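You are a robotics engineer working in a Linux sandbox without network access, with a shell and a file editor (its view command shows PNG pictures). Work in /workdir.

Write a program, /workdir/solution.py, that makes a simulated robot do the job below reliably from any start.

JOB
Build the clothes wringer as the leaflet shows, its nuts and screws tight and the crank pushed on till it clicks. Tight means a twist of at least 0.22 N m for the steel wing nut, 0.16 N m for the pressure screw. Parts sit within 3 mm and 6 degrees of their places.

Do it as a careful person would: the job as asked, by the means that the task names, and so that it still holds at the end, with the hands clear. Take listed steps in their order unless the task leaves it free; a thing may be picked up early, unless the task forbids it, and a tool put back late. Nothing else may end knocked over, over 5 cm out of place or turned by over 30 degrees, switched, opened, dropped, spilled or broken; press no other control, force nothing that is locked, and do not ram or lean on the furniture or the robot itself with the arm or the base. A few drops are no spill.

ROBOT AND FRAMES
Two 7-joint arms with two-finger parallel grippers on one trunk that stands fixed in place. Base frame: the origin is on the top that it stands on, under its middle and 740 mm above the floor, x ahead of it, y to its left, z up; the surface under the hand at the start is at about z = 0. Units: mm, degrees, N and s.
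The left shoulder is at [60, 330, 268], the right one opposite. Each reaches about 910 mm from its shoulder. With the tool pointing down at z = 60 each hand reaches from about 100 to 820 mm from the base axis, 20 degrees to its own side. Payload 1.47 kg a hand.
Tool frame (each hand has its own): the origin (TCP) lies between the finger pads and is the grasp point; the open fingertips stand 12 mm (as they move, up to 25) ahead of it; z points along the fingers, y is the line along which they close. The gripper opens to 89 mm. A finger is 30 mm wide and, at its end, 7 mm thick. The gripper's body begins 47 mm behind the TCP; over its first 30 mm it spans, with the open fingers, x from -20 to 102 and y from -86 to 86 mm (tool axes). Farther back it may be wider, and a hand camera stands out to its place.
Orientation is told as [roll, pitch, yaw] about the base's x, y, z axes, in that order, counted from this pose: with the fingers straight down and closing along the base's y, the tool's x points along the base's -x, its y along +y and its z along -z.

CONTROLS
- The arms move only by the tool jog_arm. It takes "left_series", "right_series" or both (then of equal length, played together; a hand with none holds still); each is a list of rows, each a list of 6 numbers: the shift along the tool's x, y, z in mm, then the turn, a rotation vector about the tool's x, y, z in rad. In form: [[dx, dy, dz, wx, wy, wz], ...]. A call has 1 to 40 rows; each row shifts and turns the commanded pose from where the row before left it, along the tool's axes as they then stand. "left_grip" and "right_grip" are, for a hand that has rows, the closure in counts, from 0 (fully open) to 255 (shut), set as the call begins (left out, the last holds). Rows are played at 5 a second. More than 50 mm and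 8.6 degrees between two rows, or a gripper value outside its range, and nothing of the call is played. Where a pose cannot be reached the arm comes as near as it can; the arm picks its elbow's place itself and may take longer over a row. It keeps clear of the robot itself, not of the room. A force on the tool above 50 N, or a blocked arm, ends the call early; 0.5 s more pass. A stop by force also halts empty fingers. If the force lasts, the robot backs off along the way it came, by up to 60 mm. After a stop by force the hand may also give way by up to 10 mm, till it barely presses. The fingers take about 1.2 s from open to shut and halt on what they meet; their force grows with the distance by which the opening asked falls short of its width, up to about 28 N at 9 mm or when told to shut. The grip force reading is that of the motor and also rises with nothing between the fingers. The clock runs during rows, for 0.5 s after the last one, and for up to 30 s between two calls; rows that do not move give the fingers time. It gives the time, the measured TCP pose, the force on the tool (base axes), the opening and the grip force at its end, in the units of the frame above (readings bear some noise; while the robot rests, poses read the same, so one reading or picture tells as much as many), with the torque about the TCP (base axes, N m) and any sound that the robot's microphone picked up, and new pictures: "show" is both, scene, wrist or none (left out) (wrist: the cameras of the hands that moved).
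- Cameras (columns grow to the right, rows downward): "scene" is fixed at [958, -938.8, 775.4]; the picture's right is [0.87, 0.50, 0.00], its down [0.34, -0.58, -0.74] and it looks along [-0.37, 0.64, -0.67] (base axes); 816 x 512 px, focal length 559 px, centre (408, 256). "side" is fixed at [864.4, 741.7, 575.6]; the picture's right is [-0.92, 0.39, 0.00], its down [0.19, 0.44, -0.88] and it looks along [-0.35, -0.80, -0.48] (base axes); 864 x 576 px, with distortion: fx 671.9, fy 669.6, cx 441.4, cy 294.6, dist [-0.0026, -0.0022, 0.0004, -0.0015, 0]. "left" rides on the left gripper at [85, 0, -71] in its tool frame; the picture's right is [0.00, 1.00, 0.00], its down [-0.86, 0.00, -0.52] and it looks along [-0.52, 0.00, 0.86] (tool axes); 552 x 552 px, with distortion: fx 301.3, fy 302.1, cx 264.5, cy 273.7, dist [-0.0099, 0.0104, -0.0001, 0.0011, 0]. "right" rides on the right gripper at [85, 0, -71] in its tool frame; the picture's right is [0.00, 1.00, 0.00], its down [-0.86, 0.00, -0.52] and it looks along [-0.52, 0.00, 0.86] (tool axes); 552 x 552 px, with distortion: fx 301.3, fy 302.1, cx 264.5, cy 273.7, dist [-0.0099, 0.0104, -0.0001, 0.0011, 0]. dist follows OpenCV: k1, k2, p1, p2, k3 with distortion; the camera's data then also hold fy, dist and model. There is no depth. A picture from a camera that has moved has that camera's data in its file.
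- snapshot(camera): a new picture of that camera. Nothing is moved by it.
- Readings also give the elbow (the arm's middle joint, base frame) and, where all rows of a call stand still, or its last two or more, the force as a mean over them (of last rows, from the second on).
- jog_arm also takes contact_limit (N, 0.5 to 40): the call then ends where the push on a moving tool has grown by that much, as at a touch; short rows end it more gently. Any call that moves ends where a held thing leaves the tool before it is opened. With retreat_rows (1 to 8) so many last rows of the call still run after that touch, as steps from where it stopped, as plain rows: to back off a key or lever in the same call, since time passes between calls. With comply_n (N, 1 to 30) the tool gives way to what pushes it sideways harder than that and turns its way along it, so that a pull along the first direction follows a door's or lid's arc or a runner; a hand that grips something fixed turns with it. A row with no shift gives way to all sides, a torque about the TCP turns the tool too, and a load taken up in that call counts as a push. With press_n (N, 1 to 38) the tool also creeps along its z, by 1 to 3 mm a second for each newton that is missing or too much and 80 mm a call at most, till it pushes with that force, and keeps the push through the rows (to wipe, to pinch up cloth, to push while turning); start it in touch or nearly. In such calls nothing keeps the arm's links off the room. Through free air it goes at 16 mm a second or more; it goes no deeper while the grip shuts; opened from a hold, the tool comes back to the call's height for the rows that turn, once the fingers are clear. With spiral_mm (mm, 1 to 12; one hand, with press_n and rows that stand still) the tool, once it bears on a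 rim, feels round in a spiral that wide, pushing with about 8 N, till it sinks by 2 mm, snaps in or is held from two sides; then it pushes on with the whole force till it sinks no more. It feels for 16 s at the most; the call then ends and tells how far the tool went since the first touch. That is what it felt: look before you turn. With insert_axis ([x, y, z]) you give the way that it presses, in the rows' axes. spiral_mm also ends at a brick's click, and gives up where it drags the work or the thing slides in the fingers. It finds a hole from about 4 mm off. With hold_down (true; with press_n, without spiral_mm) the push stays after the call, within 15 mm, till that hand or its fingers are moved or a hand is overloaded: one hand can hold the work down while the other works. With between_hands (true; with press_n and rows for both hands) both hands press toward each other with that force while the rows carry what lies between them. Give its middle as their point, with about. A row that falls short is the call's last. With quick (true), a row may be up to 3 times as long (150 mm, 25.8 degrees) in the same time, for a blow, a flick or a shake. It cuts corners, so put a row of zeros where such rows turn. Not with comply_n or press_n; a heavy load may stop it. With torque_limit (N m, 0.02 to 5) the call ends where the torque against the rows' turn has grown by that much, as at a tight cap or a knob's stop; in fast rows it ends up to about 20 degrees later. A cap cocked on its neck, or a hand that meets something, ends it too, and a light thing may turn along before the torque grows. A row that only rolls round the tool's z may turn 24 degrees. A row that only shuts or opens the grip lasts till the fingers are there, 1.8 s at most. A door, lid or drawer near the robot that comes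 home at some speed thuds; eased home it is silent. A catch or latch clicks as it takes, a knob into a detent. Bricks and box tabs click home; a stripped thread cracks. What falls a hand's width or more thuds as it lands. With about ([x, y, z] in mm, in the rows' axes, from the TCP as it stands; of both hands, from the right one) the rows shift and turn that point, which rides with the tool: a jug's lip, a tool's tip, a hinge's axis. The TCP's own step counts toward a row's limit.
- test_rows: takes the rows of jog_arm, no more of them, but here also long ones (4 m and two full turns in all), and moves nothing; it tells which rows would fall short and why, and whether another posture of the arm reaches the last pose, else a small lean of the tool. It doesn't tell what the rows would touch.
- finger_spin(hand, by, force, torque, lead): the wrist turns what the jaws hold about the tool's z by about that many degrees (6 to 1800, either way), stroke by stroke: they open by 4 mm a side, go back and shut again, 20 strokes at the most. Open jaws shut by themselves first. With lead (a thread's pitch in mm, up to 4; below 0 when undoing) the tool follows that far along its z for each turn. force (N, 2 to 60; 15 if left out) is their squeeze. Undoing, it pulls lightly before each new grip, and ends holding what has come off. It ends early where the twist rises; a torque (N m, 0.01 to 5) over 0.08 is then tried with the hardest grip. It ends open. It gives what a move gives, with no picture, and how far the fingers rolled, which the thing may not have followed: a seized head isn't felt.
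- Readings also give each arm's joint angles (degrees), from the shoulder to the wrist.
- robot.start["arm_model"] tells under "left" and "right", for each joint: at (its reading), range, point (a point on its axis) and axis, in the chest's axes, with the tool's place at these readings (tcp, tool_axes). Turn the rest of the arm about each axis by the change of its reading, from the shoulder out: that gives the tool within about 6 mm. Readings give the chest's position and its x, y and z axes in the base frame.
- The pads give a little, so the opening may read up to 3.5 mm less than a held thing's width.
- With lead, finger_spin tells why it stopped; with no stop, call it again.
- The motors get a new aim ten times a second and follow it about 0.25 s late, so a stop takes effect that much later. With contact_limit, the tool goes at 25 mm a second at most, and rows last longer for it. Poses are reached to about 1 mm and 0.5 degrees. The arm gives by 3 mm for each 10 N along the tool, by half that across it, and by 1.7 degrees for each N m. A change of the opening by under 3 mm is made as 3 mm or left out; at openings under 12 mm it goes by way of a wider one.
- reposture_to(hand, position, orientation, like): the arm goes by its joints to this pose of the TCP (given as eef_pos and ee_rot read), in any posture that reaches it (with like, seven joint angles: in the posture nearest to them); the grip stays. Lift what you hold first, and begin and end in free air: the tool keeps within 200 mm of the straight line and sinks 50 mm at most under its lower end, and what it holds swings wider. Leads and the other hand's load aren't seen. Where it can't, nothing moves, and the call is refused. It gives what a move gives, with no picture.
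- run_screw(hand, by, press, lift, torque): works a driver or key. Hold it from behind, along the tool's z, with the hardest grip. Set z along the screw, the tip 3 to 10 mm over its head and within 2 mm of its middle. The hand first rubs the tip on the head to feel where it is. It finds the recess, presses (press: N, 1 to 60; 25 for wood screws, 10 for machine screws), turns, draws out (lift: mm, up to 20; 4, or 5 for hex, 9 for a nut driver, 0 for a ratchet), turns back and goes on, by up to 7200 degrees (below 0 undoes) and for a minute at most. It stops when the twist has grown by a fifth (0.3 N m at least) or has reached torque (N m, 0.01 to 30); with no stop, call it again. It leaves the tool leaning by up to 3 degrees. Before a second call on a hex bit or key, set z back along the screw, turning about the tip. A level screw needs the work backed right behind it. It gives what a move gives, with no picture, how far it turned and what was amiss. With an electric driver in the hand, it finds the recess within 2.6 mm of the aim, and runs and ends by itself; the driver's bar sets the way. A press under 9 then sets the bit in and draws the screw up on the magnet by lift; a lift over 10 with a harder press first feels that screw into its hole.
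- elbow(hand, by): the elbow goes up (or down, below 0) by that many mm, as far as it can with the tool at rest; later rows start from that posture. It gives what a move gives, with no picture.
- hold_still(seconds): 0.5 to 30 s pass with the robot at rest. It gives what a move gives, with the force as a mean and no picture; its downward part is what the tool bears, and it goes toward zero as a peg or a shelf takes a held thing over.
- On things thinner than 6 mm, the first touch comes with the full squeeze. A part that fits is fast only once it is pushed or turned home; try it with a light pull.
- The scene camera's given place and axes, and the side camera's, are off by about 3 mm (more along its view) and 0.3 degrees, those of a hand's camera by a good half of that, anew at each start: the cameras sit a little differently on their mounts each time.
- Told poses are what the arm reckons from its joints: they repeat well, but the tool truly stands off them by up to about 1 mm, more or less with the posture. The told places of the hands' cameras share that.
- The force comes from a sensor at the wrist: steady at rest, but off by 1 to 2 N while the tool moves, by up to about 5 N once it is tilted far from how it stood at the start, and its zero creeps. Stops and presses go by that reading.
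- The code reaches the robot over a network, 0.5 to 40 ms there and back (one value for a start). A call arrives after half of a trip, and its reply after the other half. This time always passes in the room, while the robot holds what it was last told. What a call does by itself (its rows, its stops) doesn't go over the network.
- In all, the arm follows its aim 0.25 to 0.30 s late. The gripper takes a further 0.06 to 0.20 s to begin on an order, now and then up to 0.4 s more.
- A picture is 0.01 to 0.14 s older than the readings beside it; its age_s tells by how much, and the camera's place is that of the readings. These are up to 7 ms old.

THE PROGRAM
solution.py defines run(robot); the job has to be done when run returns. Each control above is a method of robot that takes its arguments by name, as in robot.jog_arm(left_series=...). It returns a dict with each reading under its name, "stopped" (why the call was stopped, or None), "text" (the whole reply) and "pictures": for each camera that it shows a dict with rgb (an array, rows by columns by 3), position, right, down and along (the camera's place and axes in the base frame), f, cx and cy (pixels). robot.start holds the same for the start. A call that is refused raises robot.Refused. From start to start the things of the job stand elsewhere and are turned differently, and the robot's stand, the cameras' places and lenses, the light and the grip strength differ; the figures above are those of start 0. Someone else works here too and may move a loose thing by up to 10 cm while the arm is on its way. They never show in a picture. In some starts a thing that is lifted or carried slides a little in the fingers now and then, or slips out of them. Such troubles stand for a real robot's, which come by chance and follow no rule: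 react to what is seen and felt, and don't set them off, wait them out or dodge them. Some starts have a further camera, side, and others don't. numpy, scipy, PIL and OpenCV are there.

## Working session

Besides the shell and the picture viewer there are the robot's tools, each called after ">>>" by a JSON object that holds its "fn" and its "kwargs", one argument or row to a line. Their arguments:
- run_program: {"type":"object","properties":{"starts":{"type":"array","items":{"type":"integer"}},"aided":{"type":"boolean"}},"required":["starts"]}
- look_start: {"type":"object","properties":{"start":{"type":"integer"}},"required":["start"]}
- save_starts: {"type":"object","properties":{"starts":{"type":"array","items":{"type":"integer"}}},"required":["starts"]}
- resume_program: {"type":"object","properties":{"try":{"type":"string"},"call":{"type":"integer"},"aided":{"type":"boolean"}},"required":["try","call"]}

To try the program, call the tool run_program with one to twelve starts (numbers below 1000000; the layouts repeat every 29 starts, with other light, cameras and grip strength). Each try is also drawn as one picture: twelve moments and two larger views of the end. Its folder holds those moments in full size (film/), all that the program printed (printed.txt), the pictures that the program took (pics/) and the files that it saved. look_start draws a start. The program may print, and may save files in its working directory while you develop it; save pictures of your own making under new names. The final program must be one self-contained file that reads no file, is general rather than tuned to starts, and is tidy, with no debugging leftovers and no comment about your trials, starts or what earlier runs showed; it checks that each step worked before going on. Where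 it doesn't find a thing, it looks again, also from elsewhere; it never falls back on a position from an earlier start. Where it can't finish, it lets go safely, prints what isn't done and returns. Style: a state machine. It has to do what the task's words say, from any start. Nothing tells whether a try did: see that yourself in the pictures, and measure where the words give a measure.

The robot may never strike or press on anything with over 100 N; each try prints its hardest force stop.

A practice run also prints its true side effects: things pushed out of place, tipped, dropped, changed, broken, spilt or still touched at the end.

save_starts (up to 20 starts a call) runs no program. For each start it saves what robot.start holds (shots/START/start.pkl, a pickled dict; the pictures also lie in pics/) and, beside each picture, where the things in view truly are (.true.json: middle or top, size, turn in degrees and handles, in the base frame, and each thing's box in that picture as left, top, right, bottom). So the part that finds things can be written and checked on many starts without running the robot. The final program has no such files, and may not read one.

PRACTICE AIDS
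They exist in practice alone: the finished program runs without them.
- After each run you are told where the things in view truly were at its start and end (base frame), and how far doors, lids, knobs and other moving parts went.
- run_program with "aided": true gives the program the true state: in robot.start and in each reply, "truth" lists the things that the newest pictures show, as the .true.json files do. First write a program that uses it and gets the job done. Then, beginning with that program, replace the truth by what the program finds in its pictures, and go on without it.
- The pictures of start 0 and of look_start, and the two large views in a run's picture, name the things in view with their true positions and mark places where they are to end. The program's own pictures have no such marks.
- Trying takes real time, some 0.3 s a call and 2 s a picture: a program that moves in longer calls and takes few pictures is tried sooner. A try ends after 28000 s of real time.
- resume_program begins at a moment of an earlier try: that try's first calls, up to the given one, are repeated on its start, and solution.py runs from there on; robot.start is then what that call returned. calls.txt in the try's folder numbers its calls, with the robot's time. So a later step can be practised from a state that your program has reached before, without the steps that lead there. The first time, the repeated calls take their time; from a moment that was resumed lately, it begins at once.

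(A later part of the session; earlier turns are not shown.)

```bash
cd /workdir/dev && cat p60_plan.py
```

```text
# ---------------------------------------------------------------- how parts are taken and where they go

@dataclass(eq=False)
class Grip:
    """The tool's pose in a part's axes, the part's width there, and how reluctantly the grip is chosen."""
    pose: np.ndarray
    width: float
    cost: float


def grips(closing, width, places, pitches=(0,), rolls=(0,)):
    """Grips closing along the part's x or y, for each (offset, fingertip height, cost), pitch and roll."""
    aside, found = np.cross(Z, closing), []
    for (offset, height, cost), pitch, roll, sign in itertools.product(places, pitches, rolls, SIDES):
        for side, way in itertools.product(SIDES if offset else (1,), SIDES if pitch else (1,)):
            fingers = rot(closing, way * pitch) @ -Z
            axes = np.array([np.cross(sign * closing, fingers), sign * closing, fingers]).T
            tip = aside * side * offset + Z * (height + 15.5 * np.sin(np.radians(pitch)))
            tool = pose(rotation=rot(aside, roll)) @ pose(tip - fingers * fingertip(width), axes)
            hidden = offset and inverse(tool)[0, 3] < 0
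            found.append(Grip(tool, width, cost + pitch / 12 + 0.6 * hidden))
    return found


def about(middles, found):
    """The same grips about other middles."""
    return [Grip(pose(middle) @ grip.pose, grip.width, grip.cost) for middle in middles for grip in found]


def reaching(closing, width, offset, height, cost):
    """Grips that come in aslant from one side, for a part that stands close to a taller one."""
    return [grip for grip in grips(closing, width, [(offset, height, cost)], (25,))
            if np.linalg.norm(grip.pose[:2, 3]) > offset]


def crank_grips():
    """The crank is held by its arm, aslant, so that it can be turned from lying to hanging.

    Held from straight above, it can only be laid elsewhere.
    """
    aslant = [grip for along, pitch in ((32, 14), (32, 22), (32, 30), (34, 38), (36, 45))
              for grip in about([(0, along, 0)], grips(X, 10, [(0, -7, along / 30 - pitch / 12)], (pitch,)))]
    return ([grip for grip in aslant if grip.pose[1, 2] > 0]
            + about([(0, 40, 0)], grips(X, 10, [(0, -6, 2)], rolls=(9, -9)))
            + about([(36, 70.3, 0)], grips(Y, 22, [(0, -6, 3)])))


@dataclass
class Kind:
    """A sort of thing: how many there are, how it lies and looks, and how it can be held."""
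    count: int
    rests: tuple
    period: float
    usual: float
    doubt: np.ndarray
    grips: list

    @property
    def lyings(self):
        return [pose((0, 0, rest)) for rest in self.rests]


PAN_GRIPS = (grips(Y, 50, [(22, -1, 0), (22, 3.5, 1)], (0, 10)) + grips(Y, 50, [(0, 3.5, 2), (50, 3.5, 3)])
             + about([(0, side * 23.8, 0) for side in SIDES], grips(Y, 1.5, [(15, 0, 4), (15, 3.5, 5), (55, 3.5, 7)])))
ROLLER_GRIPS = (grips(Y, 40, [(22, -9, 0), (30, -9, 0.5), (0, -9, 0)], (0, 14))
                + grips(Y, 40, [(0, -5, 2), (25, -5, 2), (50, -7, 4)]))
BOARD_GRIPS = (grips(Y, 45.6, [(20, -7.5, 0), (0, -7.5, 0.3), (40, -7.5, 1)], rolls=(13.5, -13.5))
               + grips(Y, 44, [(0, -4.5, 1), (25, -4.5, 1.5), (0, -2.5, 2), (50, -3.5, 2.5), (80, -3.5, 4)]))
SADDLE_GRIPS = (grips(X, 33, [(15, -8, 0), (0, -8, 0.5)], (0, 12))
                + [grip for yaw in (0, 45, 90, 135) for grip in grips(rot(Z, yaw) @ X, 8, [(0, 3, 2), (10, 3, 3)])])
BEARING_GRIPS = (grips(X, 33, [(15, 1, 0), (0, 1, 1)], (0, 12)) + grips(X, 33, [(15, 4.5, 2), (24, 1, 3)])
                 + grips(Y, 38, [(0, 1, 2), (15, 1, 3), (0, 4.5, 3)]))
SPRING_GRIPS = [grip for yaw in range(0, 180, 30)
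                for grip in grips(rot(Z, yaw) @ X, 17.5, [(0, 17.5, 0.5 * bool(yaw % 90)), (9, 17.5, 3)])
                + reaching(rot(Z, yaw) @ X, 17.5, 8, 6, 3)]
NUT_GRIPS = (grips(Y, 3.5, [(0, 11, 0), (0, 13.8, 2), (18, 13.8, 3)]) + grips(X, 36, [(0, 13.8, 3), (10, 13.8, 4)])
             + reaching(Y, 3.5, 14, 6, 4))
KINDS = {
    'frame': Kind(1, (0,), 180, 0.46, spread(12, 5, 0.7, 0.2, 0.2, 1.5), []),
    'beam': Kind(1, (22, 10), 180, 1.0, spread(5, 3, 2, 2, 0.7, 1),
                 grips(Y, 54, [(20, -5, 0), (0, -5, 0.3)], (0, 10)) + grips(Y, 54, [(0, -2, 2), (45, -5, 3)])),
    'board': Kind(2, (20, 8), 180, 0.88, spread(6, 4, 3, 7, 2, 1.5), BOARD_GRIPS),
    'bar': Kind(1, (20, 8), 180, 0.77, spread(5, 3, 2, 2, 0.7, 1),
                grips(Y, 32, [(20, -6, 0), (0, -6, 0.3), (0, -3, 1.5), (45, -4, 3)], (0, 10))),
    'crank roller': Kind(1, (24,), 360, 0.63, spread(6, 3, 1.5, 0.01, 0.7, 1), ROLLER_GRIPS),
    'plain roller': Kind(1, (24,), 180, 0.78, spread(6, 3, 1.5, 0.01, 0.7, 1), ROLLER_GRIPS),
    'pan': Kind(1, (14,), 180, 0.55, spread(6, 3, 1.5, 1, 0.7, 1), PAN_GRIPS),
    'crank': Kind(1, (14.7,), 360, 0.6, spread(3, 3, 1, 1, 1, 2), crank_grips()),
    'saddle': Kind(2, (18,), 180, 0.41, spread(2.5, 2.5, 1, 1.5, 1.5, 5), SADDLE_GRIPS),
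    'bearing': Kind(2, (14,), 180, 0.42, spread(2.5, 2.5, 1, 1.5, 1.5, 5), BEARING_GRIPS),
    'screw': Kind(2, (4,), 180, 0.42, spread(3, 3, 1, 1, 1, 6), grips(Y, 7.4, [(0, 36, 0)])),
    'nut': Kind(2, (4,), 180, 0.43, spread(2, 2, 1, 1, 1, 7), NUT_GRIPS),
    'spring': Kind(2, (4,), 1, 0.63, spread(2, 2, 1, 1, 1, 0.01), SPRING_GRIPS),
}


@dataclass
class Step:
    """A leaflet step for one part or, if it is not lasting, a step that only lays the part down.

    goals: the poses, in the frame's axes, at which the hand may leave the part.
    rims: how far out from there, along the way in, the part passes edges on which it can catch.
    play: by how much it may be off along x and y and still pass them.
    lands: how near to its goal it has to come before it bears on something.
    fall: from how high it may be let slide home where the hand can't follow it.
    twist, pitch: the torque that makes it tight, and how far it sinks with a turn.
    """
    name: str
    kind: str
    goals: list
    rims: tuple
    play: tuple
    lands: float = 2.5
    fall: float = 0.0
    twist: float = 0.0
    pitch: float = 0.0
    lasting: bool = True

    @property
    def long(self):
        return bool(np.ptp(SHAPES[self.kind].corners) > 150)

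    @property
    def aslant(self):
        return self.lasting and self.kind in ('board', 'crank')

    def axes(self, goal):
        """Turns the part's axes so that z points back along the way in; a tipped board comes in half as slanted."""
        if self.aslant and self.kind == 'crank':
            return pose(rotation=rot(Y, 90))
        return pose(rotation=rot(unit(np.cross(Z, goal[2, :3])), tilt_of(goal) / (2 if self.aslant else 1)))

    def before(self, goal, height):
        """A goal drawn back along the way in."""
        return goal @ pose(self.axes(goal)[:3, 2] * height)

    def standoff(self, tool):
        """From where the hand comes to a pose at the frame, and to where it leaves."""
        return tool @ pose((0, 0, -55)) if self.aslant else shifted(tool, Z * 25)


def turned(x, y, z, by):
    return [flat(x, y, z, yaw) for yaw in range(0, 360, by)]


def tipped_board(side):
    """A board goes onto its pins tipped outward over the brackets' ends, to make room for the hand."""
    return [pose((0, side * 52.2, 72 + 15.8 * np.tan(np.radians(tip))), rot(X, -side * tip)) @ goal
            for tip in (20, 21, 22) for goal in turned(0, 0, 6, 180)]


def crank_at(x, swing=0):
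    return pose((x, 0, 110), rot(X, swing - 90))


def laying_down(kind, place):
    return Step(kind, kind, [place], (22,), (2, 2), lands=6, lasting=False)


ENDS = (('right', -1), ('left', 1))
BEAM_SEAT = pose((0, 0, 192))
CRANK_ON, CRANK_HOME = 167.0, 162.0
STEPS = [
    Step('drip pan', 'pan', turned(0, 0, 22, 180), (172, 4), (2, 2)),
    *[Step(f'{name} bearing', 'bearing', turned(end * POST, 0, 66, 180), (128, 124.5), (0.8, 0.8), fall=80)
      for name, end in ENDS],
    Step('plain roller', 'plain roller', turned(0, 0, 70, 180), (134, 26, 11), (1.5, 1.2), lands=6),
    Step('crank roller', 'crank roller', turned(0, 0, 110, 360), (94, 88, 80, 74), (1.5, 0.8), lands=7),
    *[Step(f'{name} saddle', 'saddle', turned(end * POST, 0, 136.3, 180), (61.7, 57.7), (0.8, 0.6), fall=52)
      for name, end in ENDS],
    *[Step(f'{name} spring', 'spring', turned(end * POST, 0, 138, 30), (46,), (3, 3), fall=35)
      for name, end in ENDS],
    Step('pressure bar', 'bar', turned(0, 0, 168.5, 180), (21.5,), (1, 0.6), lands=4),
    Step('top beam', 'beam', turned(0, 0, 192, 180), (24,), (0.7, 0.7), lands=3),
    *[Step(f'{name} wing nut', 'nut', turned(end * POST, -end * 20, 200, 30), (8,), (1, 1),
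           lands=15, twist=0.22, pitch=1.0) for name, end in ENDS],
    *[Step(f'{name} pressure screw', 'screw', turned(end * 58, 0, 175, 30), (25, 8), (1, 1),
           lands=17, twist=0.16, pitch=1.25) for name, end in ENDS],
    *[Step(f'{name} feed board', 'board', tipped_board(side), (8,), (1, 1), lands=4.6)
      for name, side in (('near', 1), ('far', -1))],
    Step('crank', 'crank', [crank_at(CRANK_ON, swing) for swing in range(0, 33, 8)], (14.6, 11), (0.9, 0.9), lands=4),
]


@dataclass(eq=False)
class Thing:
    """Something that has been seen, in these views. Once it is built in, `seat` is its pose in the frame's axes."""
    kind: str
    pose: np.ndarray
    seat: np.ndarray = None
    views: tuple = ()

    @property
    def shape(self):
        return SHAPES[self.kind]


@dataclass
class Plan:
    """Which arm takes a part by which grip, opened how wide, to which goal, and how far above it lets go."""
    arm: object
    grip: Grip
    opening: float
    goal: np.ndarray
    release: float


def clearance(shape, where, others):
    """The least gap between a shape and the others, negative where they overlap; at most 8 mm."""
    least = 8.0
    for other, there in others:
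        for a, b, into in ((shape, other, inverse(there) @ where), (other, shape, inverse(where) @ there)):
            points = apply(into, a.skin)
            points = points[np.all((points > b.low - least) & (points < b.high + least), 1)]
            if len(points):
                least = min(least, float(b.depth(points).min()))
    return least


class Bench:
    """What is known of the table: the frame, the parts and the room around them.

    doubted: sightings that came to nothing.
    failed: poses of the tool at which a grip did not work out.
    """

    def __init__(self):
        self.frame, self.things, self.trays, self.doubted, self.failed = np.eye(4), [], {}, [], []

    def set_frame(self, frame):
        self.frame = frame
        for thing in self.things:
            if thing.seat is not None:
                thing.pose = frame @ thing.seat

    def loose(self, kind=None):
        return [thing for thing in self.things if thing.seat is None and kind in (None, thing.kind)]

    def missing(self):
        kinds = [thing.kind for thing in self.things] + ['frame']
        return [kind for kind, sort in KINDS.items() if kinds.count(kind) < sort.count]

    def built(self, but=None):
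        return [(thing.shape, thing.pose) for thing in self.things if thing.seat is not None and thing is not but]

    def wringer(self, but=None):
        return [(FRAME, self.frame)] + self.built(but)

    def solids(self, but=None):
        return [(FRAME, self.frame)] + [(thing.shape, thing.pose) for thing in self.things if thing is not but]

    def tray_solids(self):
        return [(LARGE_TRAY if side else SMALL_TRAY, where) for side, where in self.trays.items()]

    def ill_luck(self, tool):
        """A cost for gripping where, and as, it has failed before."""
        return sum(1 + (angle < 20) for distance, angle in (gap(tool, other) for other in self.failed) if distance < 15)

    def hidden(self, thing, eye):
        """The share of a thing's edges that the wringer hides from an eye."""
        points = apply(thing.pose, thing.shape.seen(apply(inverse(thing.pose), eye))[0])
        return float(np.mean(np.any([shape.blocks(apply(inverse(where), eye), apply(inverse(where), points), 0.3)
                                     for shape, where in self.wringer(thing)], 0)))

    def add_tray(self, view, side, centre):
        """Fits a tray to the blue in a picture: a large one on either side, the small one ahead."""
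        axis, shape = np.arange(-230.0, 231), LARGE_TRAY if side else SMALL_TRAY
        ground = np.dstack([*np.meshgrid(centre[0] + axis, centre[1] + axis), np.full((461, 461), 14.0)])
        blue, brush = (sample(view.paint('blue'), view.project(ground)) > 0.5).astype(np.uint8), np.ones((3, 3))
        blue = cv2.morphologyEx(cv2.morphologyEx(blue, cv2.MORPH_CLOSE, brush), cv2.MORPH_OPEN, brush)
        for outline in cv2.findContours(blue, cv2.RETR_EXTERNAL, cv2.CHAIN_APPROX_SIMPLE)[0]:
            middle, size, yaw = cv2.minAreaRect(outline)
            if np.allclose(sorted(size), sorted(2 * shape.high[:2]), atol=20):
                self.trays[side] = flat(*(np.add(centre, middle) - 230), 0, wrap(yaw, 90) + 180 * (side < 0))

    def leaflet(self, points):
        """The height of the room that is left to the leaflet on its stand, beside and behind the frame."""
        foot = min(self.frame[0, 3] - 110, 340)
        beside = (points[:, 1] > self.frame[1, 3] - 30) & (points[:, 0] > 90)
        return np.where(beside, np.clip((foot - points[:, 0]) * 1.8, 0, 275), 0)

    def ceiling(self, points):
        """The height above which points can be moved about freely."""
        x, y, _ = np.abs(apply(inverse(self.frame), points)).T
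        peak = max(where[2, 3] + shape.high[2] + (45 if shape is SHAPES['beam'] else 20)
                   for shape, where in self.wringer())
        top = np.where((x < 160) & (y < 55), peak, np.where((x < 250) & (y < 100), 135, 75))
        return np.maximum(top, self.leaflet(points + (-20, 20, 0)) + 15)

    def room_for(self, tool, opening, but, margin):
        """Whether the hand at this pose keeps clear of the table, the room and all parts but one."""
        hand = hand_shape(int(round(opening)))
        skin = apply(tool, hand.skin)
        if np.any(skin[:, 2] < self.leaflet(skin) + 1.5) or skin[:, 1].max() > self.frame[1, 3] + 620:
            return False
        return clearance(hand, tool, self.solids(but) + self.tray_solids()) > margin

    def reachable(self, arm, tool):
        """Whether the arm reaches a pose with its wrist and forearm clear of the wringer and the leaflet."""
        angles = arm.chain.solve(tool)
        if angles is None:
            return False
        balls = arm.chain.links(angles)
        return (np.all(balls[:, 2] > self.leaflet(balls - X * 10))
                and all(shape.depth(apply(inverse(where), balls)).min() > 45 for shape, where in self.wringer()))

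    def sightings(self, view, kinds, centre, half_span):
        """The likeliest poses of some kinds of thing in a picture, each with its likeness as a share of the usual."""
        found, others = [], self.wringer()
        for kind in kinds:
            sort, shape = KINDS[kind], SHAPES[kind]
            for lying in sort.lyings:
                for score, guess in sweep(view, shape, lying, centre, half_span, sort.period, 6):
                    if score > 0.1 and not self.leaflet(guess[None, :3, 3]) > 25:
                        where, likely = track(view, shape, guess, sort.doubt, others)
                        shown = np.mean(view.shows(apply(where, shape.skin), others))
                        doubts = sum(other.kind == kind and gap(other.pose, where)[0] < 12 for other in self.doubted)
                        likely *= min(1.0, 0.3 + shown) * 0.65 ** doubts / sort.usual
                        found.append((likely, Thing(kind, where, views=(view,))))
        return found

    def measure(self, thing, view):
        """Fits a loose part to a new picture and, unless it has moved, to the earlier ones; gives its likeness."""
        sort, others = KINDS[thing.kind], self.solids(thing)
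        alone, jointly = (track(view, thing.shape, thing.pose, sort.doubt, others, earlier)
                          for earlier in ((), thing.views))
        moved = alone[1] > jointly[1] + 0.2 * sort.usual
        where, likely = alone if moved else jointly
        if likely > 0.5 * sort.usual:
            thing.pose, thing.views = where, (view,) if moved else (*thing.views[-2:], view)
            self.settle(thing)
        return likely / sort.usual

    def settle(self, thing):
        """A part that is seen about level with the table, or a tray's floor, ribs or rim, is taken to lie on it."""
        shape, doubt = thing.shape, np.minimum(KINDS[thing.kind].doubt, spread(9, 9, 0.1, 0.1, 0.1, 9))

        def miss(level):
            return np.abs(apply(level, shape.corners) - apply(thing.pose, shape.corners))[:, 2].max()

        *levels, on_rim = (flat(*thing.pose[:2, 3], floor - shape.low[2], yaw_of(thing.pose))
                           for floor in (0, TRAY_FLOOR, TRAY_RIBS, TRAY_RIM))
        levels = [level for level in levels if clearance(shape, shifted(level, Z), self.tray_solids()) > -0.5]
        level = min(levels or [on_rim], key=miss)
        if miss(level) < 3 + np.ptp(shape.corners) / 100 / len(thing.views) ** 2:
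            thing.pose = refine(thing.views, shape, level, level, doubt, self.solids(thing), (4, 3, 2.5, 2))

    def review(self, view):
        """Forgets the loose parts that a picture no longer shows where they were."""
        for thing in self.loose():
            shown = np.mean(view.shows(apply(thing.pose, thing.shape.corners), self.wringer()))
            if shown > 0.9 and self.measure(thing, view) < 0.5:
                self.things.remove(thing)

    def take_in(self, sightings):
        """Adds the sightings that are still missing and overlap nothing known: clear ones and plain kinds first."""
        def rank(sighting):
            return sighting[0] < 0.75, list(KINDS).index(sighting[1].kind), -sighting[0]

        for likely, thing in sorted(sightings, key=rank):
            if thing.kind in self.missing() and likely > 0.6 and not self.occupied(thing):
                self.things.append(thing)
                self.settle(thing)

    def occupied(self, thing):
        def within(a, here, b, there):
            points = apply(inverse(there) @ here, a.skin)
            inside = np.all((points[:, :2] > b.low[:2]) & (points[:, :2] < b.high[:2]), 1)
            return np.mean(inside & (b.depth(points) < 5))
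        return any(max(within(thing.shape, thing.pose, *other), within(*other, thing.shape, thing.pose)) > 0.15
                   for other in self.solids(thing))


def strain(arm, tool):
    """How awkward a pose is: far out, across the table, leaning back toward the wall, or near the wrist's stop."""
    wound = arm.chain.winding(tool)
    across = max(0.0, -np.sign(arm.chain.shoulder[1]) * tool[1, 3])
    cramped = max(0.0, 460 - np.hypot(*(apply(tool, (0, 0, -247)) - arm.chain.shoulder)[:2])) * (arm.side == 'left')
    far = max(0.0, arm.chain.stretch(tool) - 0.8)
    return (far * 12) ** 2 + across / 200 + cramped / 60 + (abs(wound - 180) / 160) ** 4


def parting_opening(grip):
    return max(grip.width + 6, 13.0)


def hover(arm, tool):
    """Where the hand waits over a grip: drawn in toward the shoulder if the arm is nearly stretched."""
    above = shifted(tool @ pose((0, 0, -30)), Z * 70)
    inward = unit((arm.chain.shoulder - above[:3, 3]) * (1, 1, 0))
    return shifted(above, inward * 650 * max(0.0, arm.chain.stretch(above) - 0.95))


def pick_opening(bench, arm, thing, grip):
    """The widest useful opening with which the hand gets at a part by this grip, or None."""
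    tool = thing.pose @ grip.pose
    way = [tool, tool @ pose((0, 0, -30)), shifted(tool @ pose((0, 0, -30)), Z * 35), hover(arm, tool)]
    if tool[2, 2] > -0.55 or not all(bench.reachable(arm, at) for at in (way[0], way[-1])):
        return None
    for spare in (14, 10, 6) if bench.room_for(tool, grip.width, thing, 1.2) else ():
        opening = float(np.clip(grip.width + spare, 13, 88))
        if all(bench.room_for(at, opening, thing, 1.2) for at in way):
            return opening
    return None


def release_height(bench, arm, thing, grip, goal, step):
    """The least height above a goal at which the hand can let go of the part, or None."""
    def tool(height):
        return bench.frame @ step.before(goal, height) @ grip.pose

    def free(at, opening=parting_opening(grip)):
        return bench.room_for(at, opening, thing, 1.2)

    outside = step.standoff(tool(step.rims[0] + 4))
    if outside[2, 2] > -0.55 or not all(bench.reachable(arm, at) for at in (outside, tool(0))):
        return None
    centred = grip.width < 10 and np.allclose(grip.pose[:2, 2:], 0)
    if step.twist and not (centred and 290 < arm.chain.winding(outside) < 335):
        return None
    for lift in np.arange(0, step.fall + 1, 1.0 if step.fall < 40 else 3.0):
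        if free(tool(lift)):
            opening = grip.width if step.aslant else parting_opening(grip)
            clear = all(free(tool(height), opening) for height in np.arange(step.rims[0] + 6, lift, -15))
            return float(lift) if clear and free(outside) and free(shifted(outside, Z * 40)) else None
    return None


def make_plan(bench, arms, things, step):
    """The easiest way to take one of the parts straight to its place: the part and the plan, or None."""
    options = []
    for thing, arm, grip in itertools.product(things, arms, KINDS[step.kind].grips):
        cost = grip.cost + strain(arm, thing.pose @ grip.pose) + bench.ill_luck(thing.pose @ grip.pose)
        options += [(cost + strain(arm, bench.frame @ goal @ grip.pose) + tilt_of(inverse(step.goals[0]) @ goal) / 6,
                     thing, arm, grip, goal) for goal in step.goals]
    best, lowest, openings, releases = None, np.inf, {}, {}
    for cost, thing, arm, grip, goal in sorted(options, key=lambda option: option[0]):
        if cost >= lowest:
            break
        taking, leaving = (thing, arm, grip), (arm, grip.width, *np.round(goal @ grip.pose, 2).flat)
        if taking not in openings:
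            openings[taking] = pick_opening(bench, arm, thing, grip)
        if openings[taking] and leaving not in releases:
            releases[leaving] = release_height(bench, arm, thing, grip, goal, step)
        if openings[taking] and releases[leaving] is not None:
            cost += releases[leaving] / 25 + (grip.width + 14 - openings[taking]) / 6
            if cost < lowest:
                best, lowest = (thing, Plan(arm, grip, openings[taking], goal, releases[leaving])), cost
    return best


def resting_places(bench, kind):
    """Where a part can be laid down to be taken anew: on a tray's ribs or floor, or on the table."""
    shape, trays = SHAPES[kind], [(side, tray) for side, tray in sorted(bench.trays.items()) if side]
    foot, size = pose(-np.r_[(shape.low + shape.high)[:2] / 2, shape.low[2]]), np.ptp(shape.corners)
    yaws = (90, 270) if size > 150 else range(0, max(KINDS[kind].period, 90), 90)
    places = [flat(*(bench.frame[:2, 3] - (back, 200)), 0, yaw) for back in (150, 185) for yaw in yaws]
    if kind == 'board':
        places = [tray @ flat(0, y, TRAY_RIBS, yaw) for side, tray in trays
                  for y in ((37, -32) if side > 0 else (100,)) for yaw in (0, 180)] + places
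    elif size < 150:
        places = [tray @ flat(x, y, TRAY_FLOOR, yaw) for _, tray in trays for y in (38, -40)
                  for x in ((0, 45, -45) if size < 60 else (0,)) for yaw in yaws] + places
    return [place @ foot for place in places if clearance(shape, shifted(place @ foot, Z), bench.tray_solids()) > 0]


@contextlib.contextmanager
def supposing(thing, where):
    now, thing.pose = thing.pose, where
    yield
    thing.pose = now


def can_take(bench, arms, thing):
    return any(pick_opening(bench, arm, thing, grip) for arm in arms for grip in KINDS[thing.kind].grips)


def lay_aside(bench, arms, thing, helps):
    """A step that lays a part down where that helps, with the part and the plan; or None."""
    for place in sorted(resting_places(bench, thing.kind), key=lambda place: gap(place, thing.pose)[1] // 45):
        if clearance(thing.shape, place, bench.solids(thing)) > 5:
            step = laying_down(thing.kind, inverse(bench.frame) @ place)
            found = make_plan(bench, arms, [thing], step)
            with supposing(thing, place):
                if found and helps():
                    return step, *found
    return None


def make_detour(bench, arms, things, step):
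    """Lays one of the parts where it can be taken to its place, or else a neighbour out of the hand's way."""
    for thing in things:
        found = can_take(bench, arms, thing) and lay_aside(
            bench, arms, thing, lambda: make_plan(bench, arms, [thing], step))
        if found:
            return found
    for thing, other in itertools.product(things, bench.loose()):
        if other is not thing and other.kind != 'screw' and gap(thing.pose, other.pose)[0] < 160:
            with supposing(other, shifted(other.pose, -Z * 500)):
                hinders = can_take(bench, arms, thing)
            found = hinders and not can_take(bench, arms, thing) and lay_aside(
                bench, arms, other, lambda: can_take(bench, arms, thing))
            if found:
                return found
    return None
```

```bash
cd /workdir/dev && cat p65_way.py p50_arm.py
```

```text
# ---------------------------------------------------------------- putting a part in by feel

class Hunt:
    """Narrows down where an opening lies from the places at which a part has caught on its rim."""

    def __init__(self, step, scale):
        self.play, self.ends = np.array(step.play), SIDES if step.long else (0,)
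        self.guesses = np.random.default_rng(0).standard_t(4, size=(900, 3)) * (1.2, 1.1, 0.8 * step.long) * scale
        self.weights, self.hints, self.tries = np.ones(len(self.guesses)), 1.0, 0

    def passes(self, offsets, end):
        x, y, swing = np.moveaxis(self.guesses[:, None] - offsets, -1, 0)
        return 1 / (1 + ((x / self.play[0]) ** 2 + ((y + end * swing) / self.play[1]) ** 2) ** 3)

    def caught(self, offset, lever, slope):
        """Takes in a touch at this offset, felt `lever` mm along the part.

        A bevel pushes toward the opening; a slope that friction alone can explain tells nothing.
        """
        for end in self.ends:
            passing = self.passes(offset[None], end)[:, 0]
            self.weights *= 0.3 + passing if end * lever < -70 else 1.05 - passing
        x, y, swing = (self.guesses - offset).T
        toward = unit(np.c_[x, y + swing * np.clip(lever / POST, -1, 1)]) @ unit(slope)
        steepness = max(np.linalg.norm(slope) - 0.2, 0)
        self.hints = np.clip(self.hints * (1 + 0.75 * np.tanh(4 * steepness * toward)), 0.2, 2.5)
        self.tries += 1

    def best(self):
        tries = self.guesses[:300]
        passing = np.prod([self.passes(tries, end) for end in self.ends], 0)
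        return tries[np.argmax((self.weights * self.hints) @ passing)]


class Way:
    """The line along which a held part goes to its goal.

    An offset from the line is two shifts and a swing, the latter in mm at the posts. The part is to keep
    to the `wanted` offset; as the joints lag a little, another one has to be `asked` for.
    """

    GIVE = np.array([0.25, 0.25, 4.5])
    NOISE = np.array([0.7, 0.7, 0.06])

    def __init__(self, arm, step, frame, goal, doubt):
        self.arm, self.step = arm, step
        self.line, self.hold = frame @ goal @ step.axes(goal), arm.load[1] @ step.axes(goal)
        self.wanted, self.asked, self.spin = np.zeros(3), np.zeros(3), 0.0
        self.free, self.hunt, self.lowest = arm.wrench, Hunt(step, doubt), np.inf
        self.feel()

    def tool(self, height):
        x, y, swing = self.asked
        return self.line @ flat(x, y, height, np.degrees(swing / POST) - self.spin) @ inverse(self.hold)

    def part(self, tool):
        return inverse(self.line) @ tool @ self.hold

    @property
    def told(self):
        return self.part(self.arm.aim)[2, 3]

    def feel(self):
        """Takes the part's height and offset, and the load on it, from the latest readings."""
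        where = self.part(self.arm.pose)
        self.height, self.lowest = where[2, 3], min(self.lowest, where[2, 3])
        self.offset = np.r_[where[:2, 3], np.radians(yaw_of(where)) * POST * self.step.long]
        self.force, self.torque = (self.arm.wrench - self.free).reshape(2, 3) @ self.line[:3, :3]
        self.aside = np.r_[self.force[:2], self.torque[2] * self.step.long]

    def trim(self):
        """Gives way to guides that push the part aside, and elsewhere makes up for the lag."""
        give = self.GIVE * np.sign(self.aside) * np.maximum(np.abs(self.aside) - self.NOISE, 0)
        self.wanted = np.where(give == 0, self.wanted, (self.wanted + self.offset + give) / 2)
        self.asked = self.asked + np.clip(np.where(give == 0, self.wanted - self.offset, give), -1.5, 1.5)

    def play(self, poses, opening=None, rest=2, **limit):
        """Tells whether the limit was met."""
        stopped = self.arm.play(poses, opening, rest, **limit)
        if stopped and 'asked' not in stopped:
            raise Setback(stopped)
        self.feel()
        return bool(stopped)

    def go(self, *heights, **limit):
        return self.play([self.tool(height) for height in heights], **limit)

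    def line_up(self, height):
        for above in (2.4, 1.2, 0):
            self.go(height + above)
            self.trim()

    def near_rim(self, height):
        return any(-3.5 < height - rim < 5 for rim in (*self.step.rims, 0))

    def stretch(self, floor):
        """The next heights on the way down, close together about a rim, and the force that is to stop them."""
        heights, slow = [self.told], self.near_rim(self.told)
        while heights[-1] > floor and self.near_rim(heights[-1]) == slow:
            heights.append(max(floor, heights[-1] - (1.0 if slow or self.near_rim(heights[-1] - 3.5) else 4.5)))
        return heights[1:], 3 if slow else 6

    def bears(self):
        """Pushes on a little at a time; tells whether the part stays where it is or only rubs in its guides."""
        start = self.lowest
        stops = start < self.step.lands or any(abs(start - rim) < 3.5 for rim in self.step.rims)
        for push in np.arange(1, 5 if stops else 8) * 1.1:
            self.go(min(start - push, self.told))
            if self.height < start - 1:
                return False
            rubbing = 0.8 * np.linalg.norm(self.aside * (1, 1, 1000 / POST))
            if self.force[2] > np.clip(rubbing, 2.5 if stops else 7, 7):
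                break
            self.trim()
        return True

    def descend(self, floor):
        """Goes down till the part bears on something or has come to the floor; tells whether it bears."""
        self.lowest = self.height
        while self.told > floor + 0.1:
            heights, limit = self.stretch(floor)
            touched = self.go(*heights, contact_limit=limit) or self.force[2] > 1.5
            if self.height < floor + 1:
                break
            if touched and self.bears():
                return True
            self.trim()
        return False

    def step_aside(self):
        """Lifts the part off what it has caught on, and chooses the next place to try."""
        sunk = self.height + 0.7 - self.step.rims[0]
        if self.step.twist and not self.hunt.tries and 1 < abs(sunk) < 7:
            # A part that sits higher or lower than it seemed to is off along the camera's line of sight.
            sight = (inverse(self.hold) @ CAMERA)[:3, 3] - Z * SHAPES[self.step.kind].high[2] / 2
            self.hunt.guesses[::2, :2] += sunk * sight[:2] / sight[2]
        lever = inverse(self.hold)[0, 3] - 1000 * self.torque[1] / max(self.force[2], 1)
        self.hunt.caught(self.offset, lever, self.force[:2] / max(self.force[2], 3))
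        self.go(self.height + 2, self.height + 4.5)
        best = self.hunt.best()
        self.wanted, self.asked = best, self.asked + best - self.wanted

    def turn(self, by, height, pace, opening=None, **options):
        """Goes to a height and turns the part clockwise about its axis; tells whether a limit was met."""
        poses, count = [self.arm.aim] * (opening is not None) + [self.tool(height)], int(np.ceil(abs(by) / pace))
        for _ in range(count):
            self.spin += by / count
            poses.append(self.tool(height))
        try:
            return self.play(poses, opening, **options)
        finally:
            self.spin -= wrap(yaw_of(self.part(self.arm.aim)) + self.spin)

    def holds_fast(self):
        """Tries with a light pull whether a thread has taken."""
        height = self.height
        self.go(height + 1.6, height + 3.2)
        fast = self.force[2] < -1.3 or self.height < height + 1
        self.go(height if fast else height + 3.2)
        return fast


class Vice:
    """Both hands, pushing toward each other along the wringer."""

    OUTWARD = np.outer(SIDES, X)
    GIVE = np.array([0.45, 0.2, 0.2])

    def __init__(self, arms, frame):
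        self.arms, self.axes, self.clicked = arms, frame[:3, :3], False
        self.free = self.forces = np.zeros((2, 3))
        self.shift(0 * self.OUTWARD)
        self.free = self.forces

    @property
    def push(self):
        return self.forces[0, 0]

    def shift(self, shifts):
        """Shifts both hands at once, in the frame's axes; then feels and listens."""
        rows = {f'{arm.side}_series': [[*(self.axes @ shift @ arm.aim[:3, :3]).tolist(), 0, 0, 0]] + [[0] * 6] * 2
                for arm, shift in zip(self.arms, shifts)}
        reply = self.arms[0].call('jog_arm', **rows)
        for arm, shift in zip(self.arms, shifts):
            arm.aim = arm.pose if reply['stopped'] else shifted(arm.aim, self.axes @ shift)
        self.forces = np.array([arm.wrench[:3] @ self.axes for arm in self.arms]) - self.free
        self.clicked |= bool(re.search('heard:.*(snap|click)', reply['text']))

    def add(self, force):
        """Changes the push by about so much, and keeps it straight."""
        excess = self.forces - self.OUTWARD * np.clip(self.push + force, 0, 47)
        self.shift(np.clip(excess * self.GIVE, -4, 4))
# ---------------------------------------------------------------- the arms

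class Setback(Exception):
    """A step did not work out as it should."""


def upright(position, yaw, pitch=0.0):
    """A tool pose with the fingers down, pitched so that the camera looks more steeply."""
    return pose(position, rot(Z, yaw) @ rot(Y, pitch) @ DOWN)


def lean_and_yaw(tool):
    """Splits a tool's orientation into its lean from straight down (rotation vector) and its yaw."""
    axis = np.cross(-Z, tool[:3, 2])
    lean = unit(axis) * np.arctan2(np.linalg.norm(axis), -tool[2, 2])
    return lean, yaw_of(Rotation.from_rotvec(-lean).as_matrix() @ tool[:3, :3] @ DOWN)


def paced(poses, pace, turn):
    """Takes poses from a finely drawn path at most `pace` mm and `turn` degrees apart, easing in and out."""
    steps = np.array([untwist(inverse(a) @ b) for a, b in zip(poses, poses[1:])])
    effort = np.maximum(np.linalg.norm(steps[:, :3], axis=1) / pace,
                        np.degrees(np.linalg.norm(steps[:, 3:], axis=1)) / turn)
    marks = np.r_[0, np.cumsum(effort + 1e-9)]
    ramp = max(1.0, pace / 10)
    for count in itertools.count(1):
        speeds = np.minimum(1, np.minimum(np.arange(1, count + 1), np.arange(count, 0, -1)) / ramp)
        if speeds.sum() >= marks[-1] - 1e-6:
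            break
    places = np.interp(np.cumsum(speeds) / speeds.sum() * marks[-1], marks, np.arange(len(marks)))
    indices = np.minimum(places.astype(int), len(steps) - 1)
    return [poses[i] @ twist(steps[i] * (place - i)) for i, place in zip(indices, places)]


def nearest(path, tool):
    """The pose on a path that lies nearest to the given one."""
    fine = [a @ twist(untwist(inverse(a) @ b) * share)
            for a, b in zip(path, path[1:]) for share in np.linspace(0, 1, 17)]
    return min(fine, key=lambda near: np.hypot(*gap(near, tool)))


class Chain:
    """An arm's joints, to tell beforehand whether and how it reaches a pose with its elbow up."""

    def __init__(self, model, chest):
        self.at, self.limits = np.array(model['at']), np.array(model['range'])
        self.axes, self.points = unit(model['axis']) @ chest[:3, :3].T, apply(chest, model['point'])
        self.tool = chest @ pose(model['tcp'], np.array(model['tool_axes']).T)
        self.shoulder = self.points[0]

    def forward(self, angles):
        """The tool's pose, and each joint's axis and point."""
        turns = Rotation.from_rotvec(self.axes * np.radians(angles - self.at)[:, None]).as_matrix()
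        moved, axes, points = np.eye(4), [], []
        for turn, axis, point in zip(turns, self.axes, self.points):
            axes.append(moved[:3, :3] @ axis)
            points.append(apply(moved, point))
            moved = moved @ pose(point - turn @ point, turn)
        return moved @ self.tool, np.array(axes), np.array(points)

    def links(self, angles):
        """The centres of balls, 40 mm in radius, that fill the wrist and the forearm."""
        _, axes, points = self.forward(angles)
        return points[5] - np.array([(0, -10), (0, 50), (55, 58), (110, 35), (172, 0)]) @ axes[4:6]

    def bearing(self, tool):
        """The direction of the wrist from the shoulder."""
        wrist = apply(tool, (0, 0, -247)) - self.shoulder
        return float(np.degrees(np.arctan2(wrist[1], wrist[0])))

    def winding(self, tool):
        """How far the wrist is turned from its stop, from 0 to 360."""
        return (lean_and_yaw(tool)[1] - self.bearing(tool)) % 360

    def wound_yaw(self, tool):
        """The tool's yaw, counted so that going evenly between two values never crosses the wrist's stop."""
        return self.bearing(tool) + self.winding(tool)

    def stretch(self, tool):
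        """How much of its length the arm needs."""
        wrist = apply(tool, (0, 0, -247)) - self.shoulder
        return float(np.hypot(np.hypot(*wrist[:2]) + 76 * tool[2, 2], wrist[2]) / 649)

    def solve(self, tool):
        """The joint angles for a pose, or None if it is out of reach or near a joint's stop."""
        if self.stretch(tool) > 0.965 or not 15 < self.winding(tool) < 345:
            return None
        angles = np.array([0.0, 15, 0, 85, 0, 70, 0])
        now, axes, _ = self.forward(angles)
        angles[0] = axes[0, 2] * (self.bearing(tool) - self.bearing(now))
        angles[6] = axes[6, 2] * (self.winding(tool) - self.winding(now))
        free = [0, 1, 3, 4, 5, 6]
        for _ in range(25):
            now, axes, points = self.forward(angles)
            miss = np.r_[(tool - now)[:3, 3] / 300, Rotation.from_matrix(tool[:3, :3] @ now[:3, :3].T).as_rotvec()]
            if np.linalg.norm(miss) < 3e-3:
                within = np.all((angles > self.limits[:, 0] + 12) & (angles < self.limits[:, 1] - 12))
                return angles if within and angles[5] > 12 and abs(angles[4]) < 100 else None
            rates = np.c_[np.cross(axes, now[:3, 3] - points) / 300, axes][free].T
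            step = np.degrees(np.linalg.solve(rates.T @ rates + 1e-4 * np.eye(6), rates.T @ miss))
            angles[free] += step * min(1.0, 25 / np.abs(step).max())
        return None


class Arm:
    """One arm with its gripper and camera.

    aim: the pose that it was last told.
    mount: how its camera is off from its given place.
    shift: what makes its readings agree with those of the other arm.
    load: the shape that it holds, and that shape's pose in the tool's axes.
    """

    def __init__(self, robot, side, readings):
        self.robot, self.side, self.readings = robot, side, readings
        chest = pose(readings['chest position'], np.array(readings['chest axes']).T)
        self.chain = Chain(readings['arm_model'][side], chest)
        self.mount, self.shift, self.load = np.eye(4), np.eye(4), None
        self.aim, self.told_opening = self.pose, self.opening

    def read(self, name):
        return np.array(self.readings[f'{self.side}_{name}'], float)

    @property
    def pose(self):
        turn = Rotation.from_euler('xyz', self.read('ee_rot'), degrees=True).as_matrix()
        return self.shift @ pose(self.read('eef_pos'), turn @ DOWN)

    @property
    def opening(self):
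        return float(self.read('grip_width'))

    @property
    def wrench(self):
        """Force and torque on the tool, in the base's axes."""
        averaged = f'{self.side}_mean force' in self.readings
        return np.r_[self.read('mean force' if averaged else 'ft_force'), self.read('wrist_torque')]

    def holds(self, width):
        return max(width - 4, width / 2) < self.opening < width + 2.5

    def rebase(self, shift):
        self.shift, self.aim = shift @ self.shift, shift @ self.aim

    def call(self, control, **arguments):
        reply = getattr(self.robot, control)(**arguments)
        for key in [key for key in self.readings if key.endswith('mean force')]:
            del self.readings[key]
        self.readings.update(reply)
        return reply

    def play(self, poses, opening=None, rest=0, **options):
        """Goes through the poses and stays for `rest` rows; tells why it was stopped, if it was."""
        poses = list(poses) + [poses[-1] if len(poses) else self.aim] * rest
        if opening is not None:
            options[f'{self.side}_grip'], self.told_opening = closure(opening), opening
        for first in range(0, len(poses), 40):
            path = [self.aim] + poses[first:first + 40]
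            rows = [np.round(untwist(inverse(a) @ b), 6).tolist() for a, b in zip(path, path[1:])]
            stopped = self.call('jog_arm', **{f'{self.side}_series': rows}, **options)['stopped']
            if stopped and "on the row's line" not in stopped:
                self.aim = self.pose
            else:
                self.aim = nearest(path, self.pose) if stopped else path[-1]
            if stopped:
                return stopped
        return None

    def way_to(self, goal, pace=30.0, turn=7.0, start=None):
        start = self.aim if start is None else start
        way = untwist(inverse(start) @ goal)
        return paced([start @ twist(way * share) for share in np.linspace(0, 1, 9)], pace, turn)

    def line(self, goal, pace=30.0, turn=7.0, **options):
        return self.play(self.way_to(goal, pace, turn), **options)

    def move(self, goal, pace=30.0, **options):
        """Goes straight through free air."""
        stopped = self.line(goal, pace, **options)
        if stopped:
            raise Setback(f'the {self.side} arm was stopped: {stopped}')

    def grip(self, opening):
        """Opens or shuts the fingers on the spot and waits for them."""
        self.play([], opening, rest=2)

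    def travel(self, goal, ceiling, opening=None):
        """Goes to a pose over everything in the way; ceiling(points) is the height that the points must keep."""
        start, body = self.aim, hand_shape(int(min(89, max(self.told_opening, self.opening, opening or 0)))).skin[::3]
        if self.load:
            body = np.vstack([body, apply(self.load[1], self.load[0].skin)])
        ends = [np.r_[end[:3, 3], lean_and_yaw(end)[0], self.chain.wound_yaw(end)] for end in (start, goal)]
        ways = np.linspace(*ends, 40)
        path = [pose(way[:3], Rotation.from_rotvec(way[3:6]).as_matrix() @ rot(Z, way[6]) @ DOWN) for way in ways]
        needs = np.array([way[2] + np.max(ceiling(spots) - spots[:, 2])
                          for way, spots in zip(ways, (apply(tool, body) for tool in path))])
        stride = max(np.linalg.norm(ways[1, :2] - ways[0, :2]), 2 * abs(ways[1, 6] - ways[0, 6]), 0.5)
        apart = np.maximum(np.abs(np.arange(40)[:, None] - np.arange(40)) - 1, 0) * stride
        heights = np.maximum(ways[:, 2], np.max(needs - 1.5 * apart, 1))
        path = [start] + [shifted(tool, Z * (height - tool[2, 3])) for tool, height in zip(path, heights)] + [goal]
        stopped = self.play(paced(path, 36.0 if self.load else 48.0, 8.2), opening, rest=1)
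        if not stopped and np.any(np.greater(gap(self.pose, goal), (2.5, 0.7))):
            self.play([], rest=2)
            self.aim = self.pose
            stopped = self.line(goal, rest=2)
        if stopped or np.any(np.greater(gap(self.pose, goal), (5, 2))):
            self.aim = self.pose
            raise Setback(f'the {self.side} arm did not arrive: {stopped or "it fell short"}')
        self.raise_elbow()

    def raise_elbow(self):
        """Keeps the elbow from drifting aside, where it would meet the wall or the leaflet."""
        angles = self.chain.solve(self.aim)
        sag = 0 if angles is None else self.chain.forward(angles)[2][3, 2] - self.read('elbow')[2]
        if sag > 15:
            self.call('elbow', hand=self.side, by=float(sag))

    def unwind(self, goal):
        """Goes by its joints to a pose in free air, with the elbow up and the wrist unwound."""
        told = inverse(self.shift) @ goal
        orientation = Rotation.from_matrix(told[:3, :3] @ DOWN).as_euler('xyz', degrees=True)
        stopped = self.call('reposture_to', hand=self.side, position=told[:3, 3].tolist(),
                            orientation=orientation.tolist(), like=self.chain.solve(goal).tolist())['stopped']
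        self.aim = self.pose if stopped else goal

    def look(self):
        picture = self.robot.snapshot(camera=self.side)['pictures'][self.side]
        return View(picture, self.opening, self.mount, self.shift)
```

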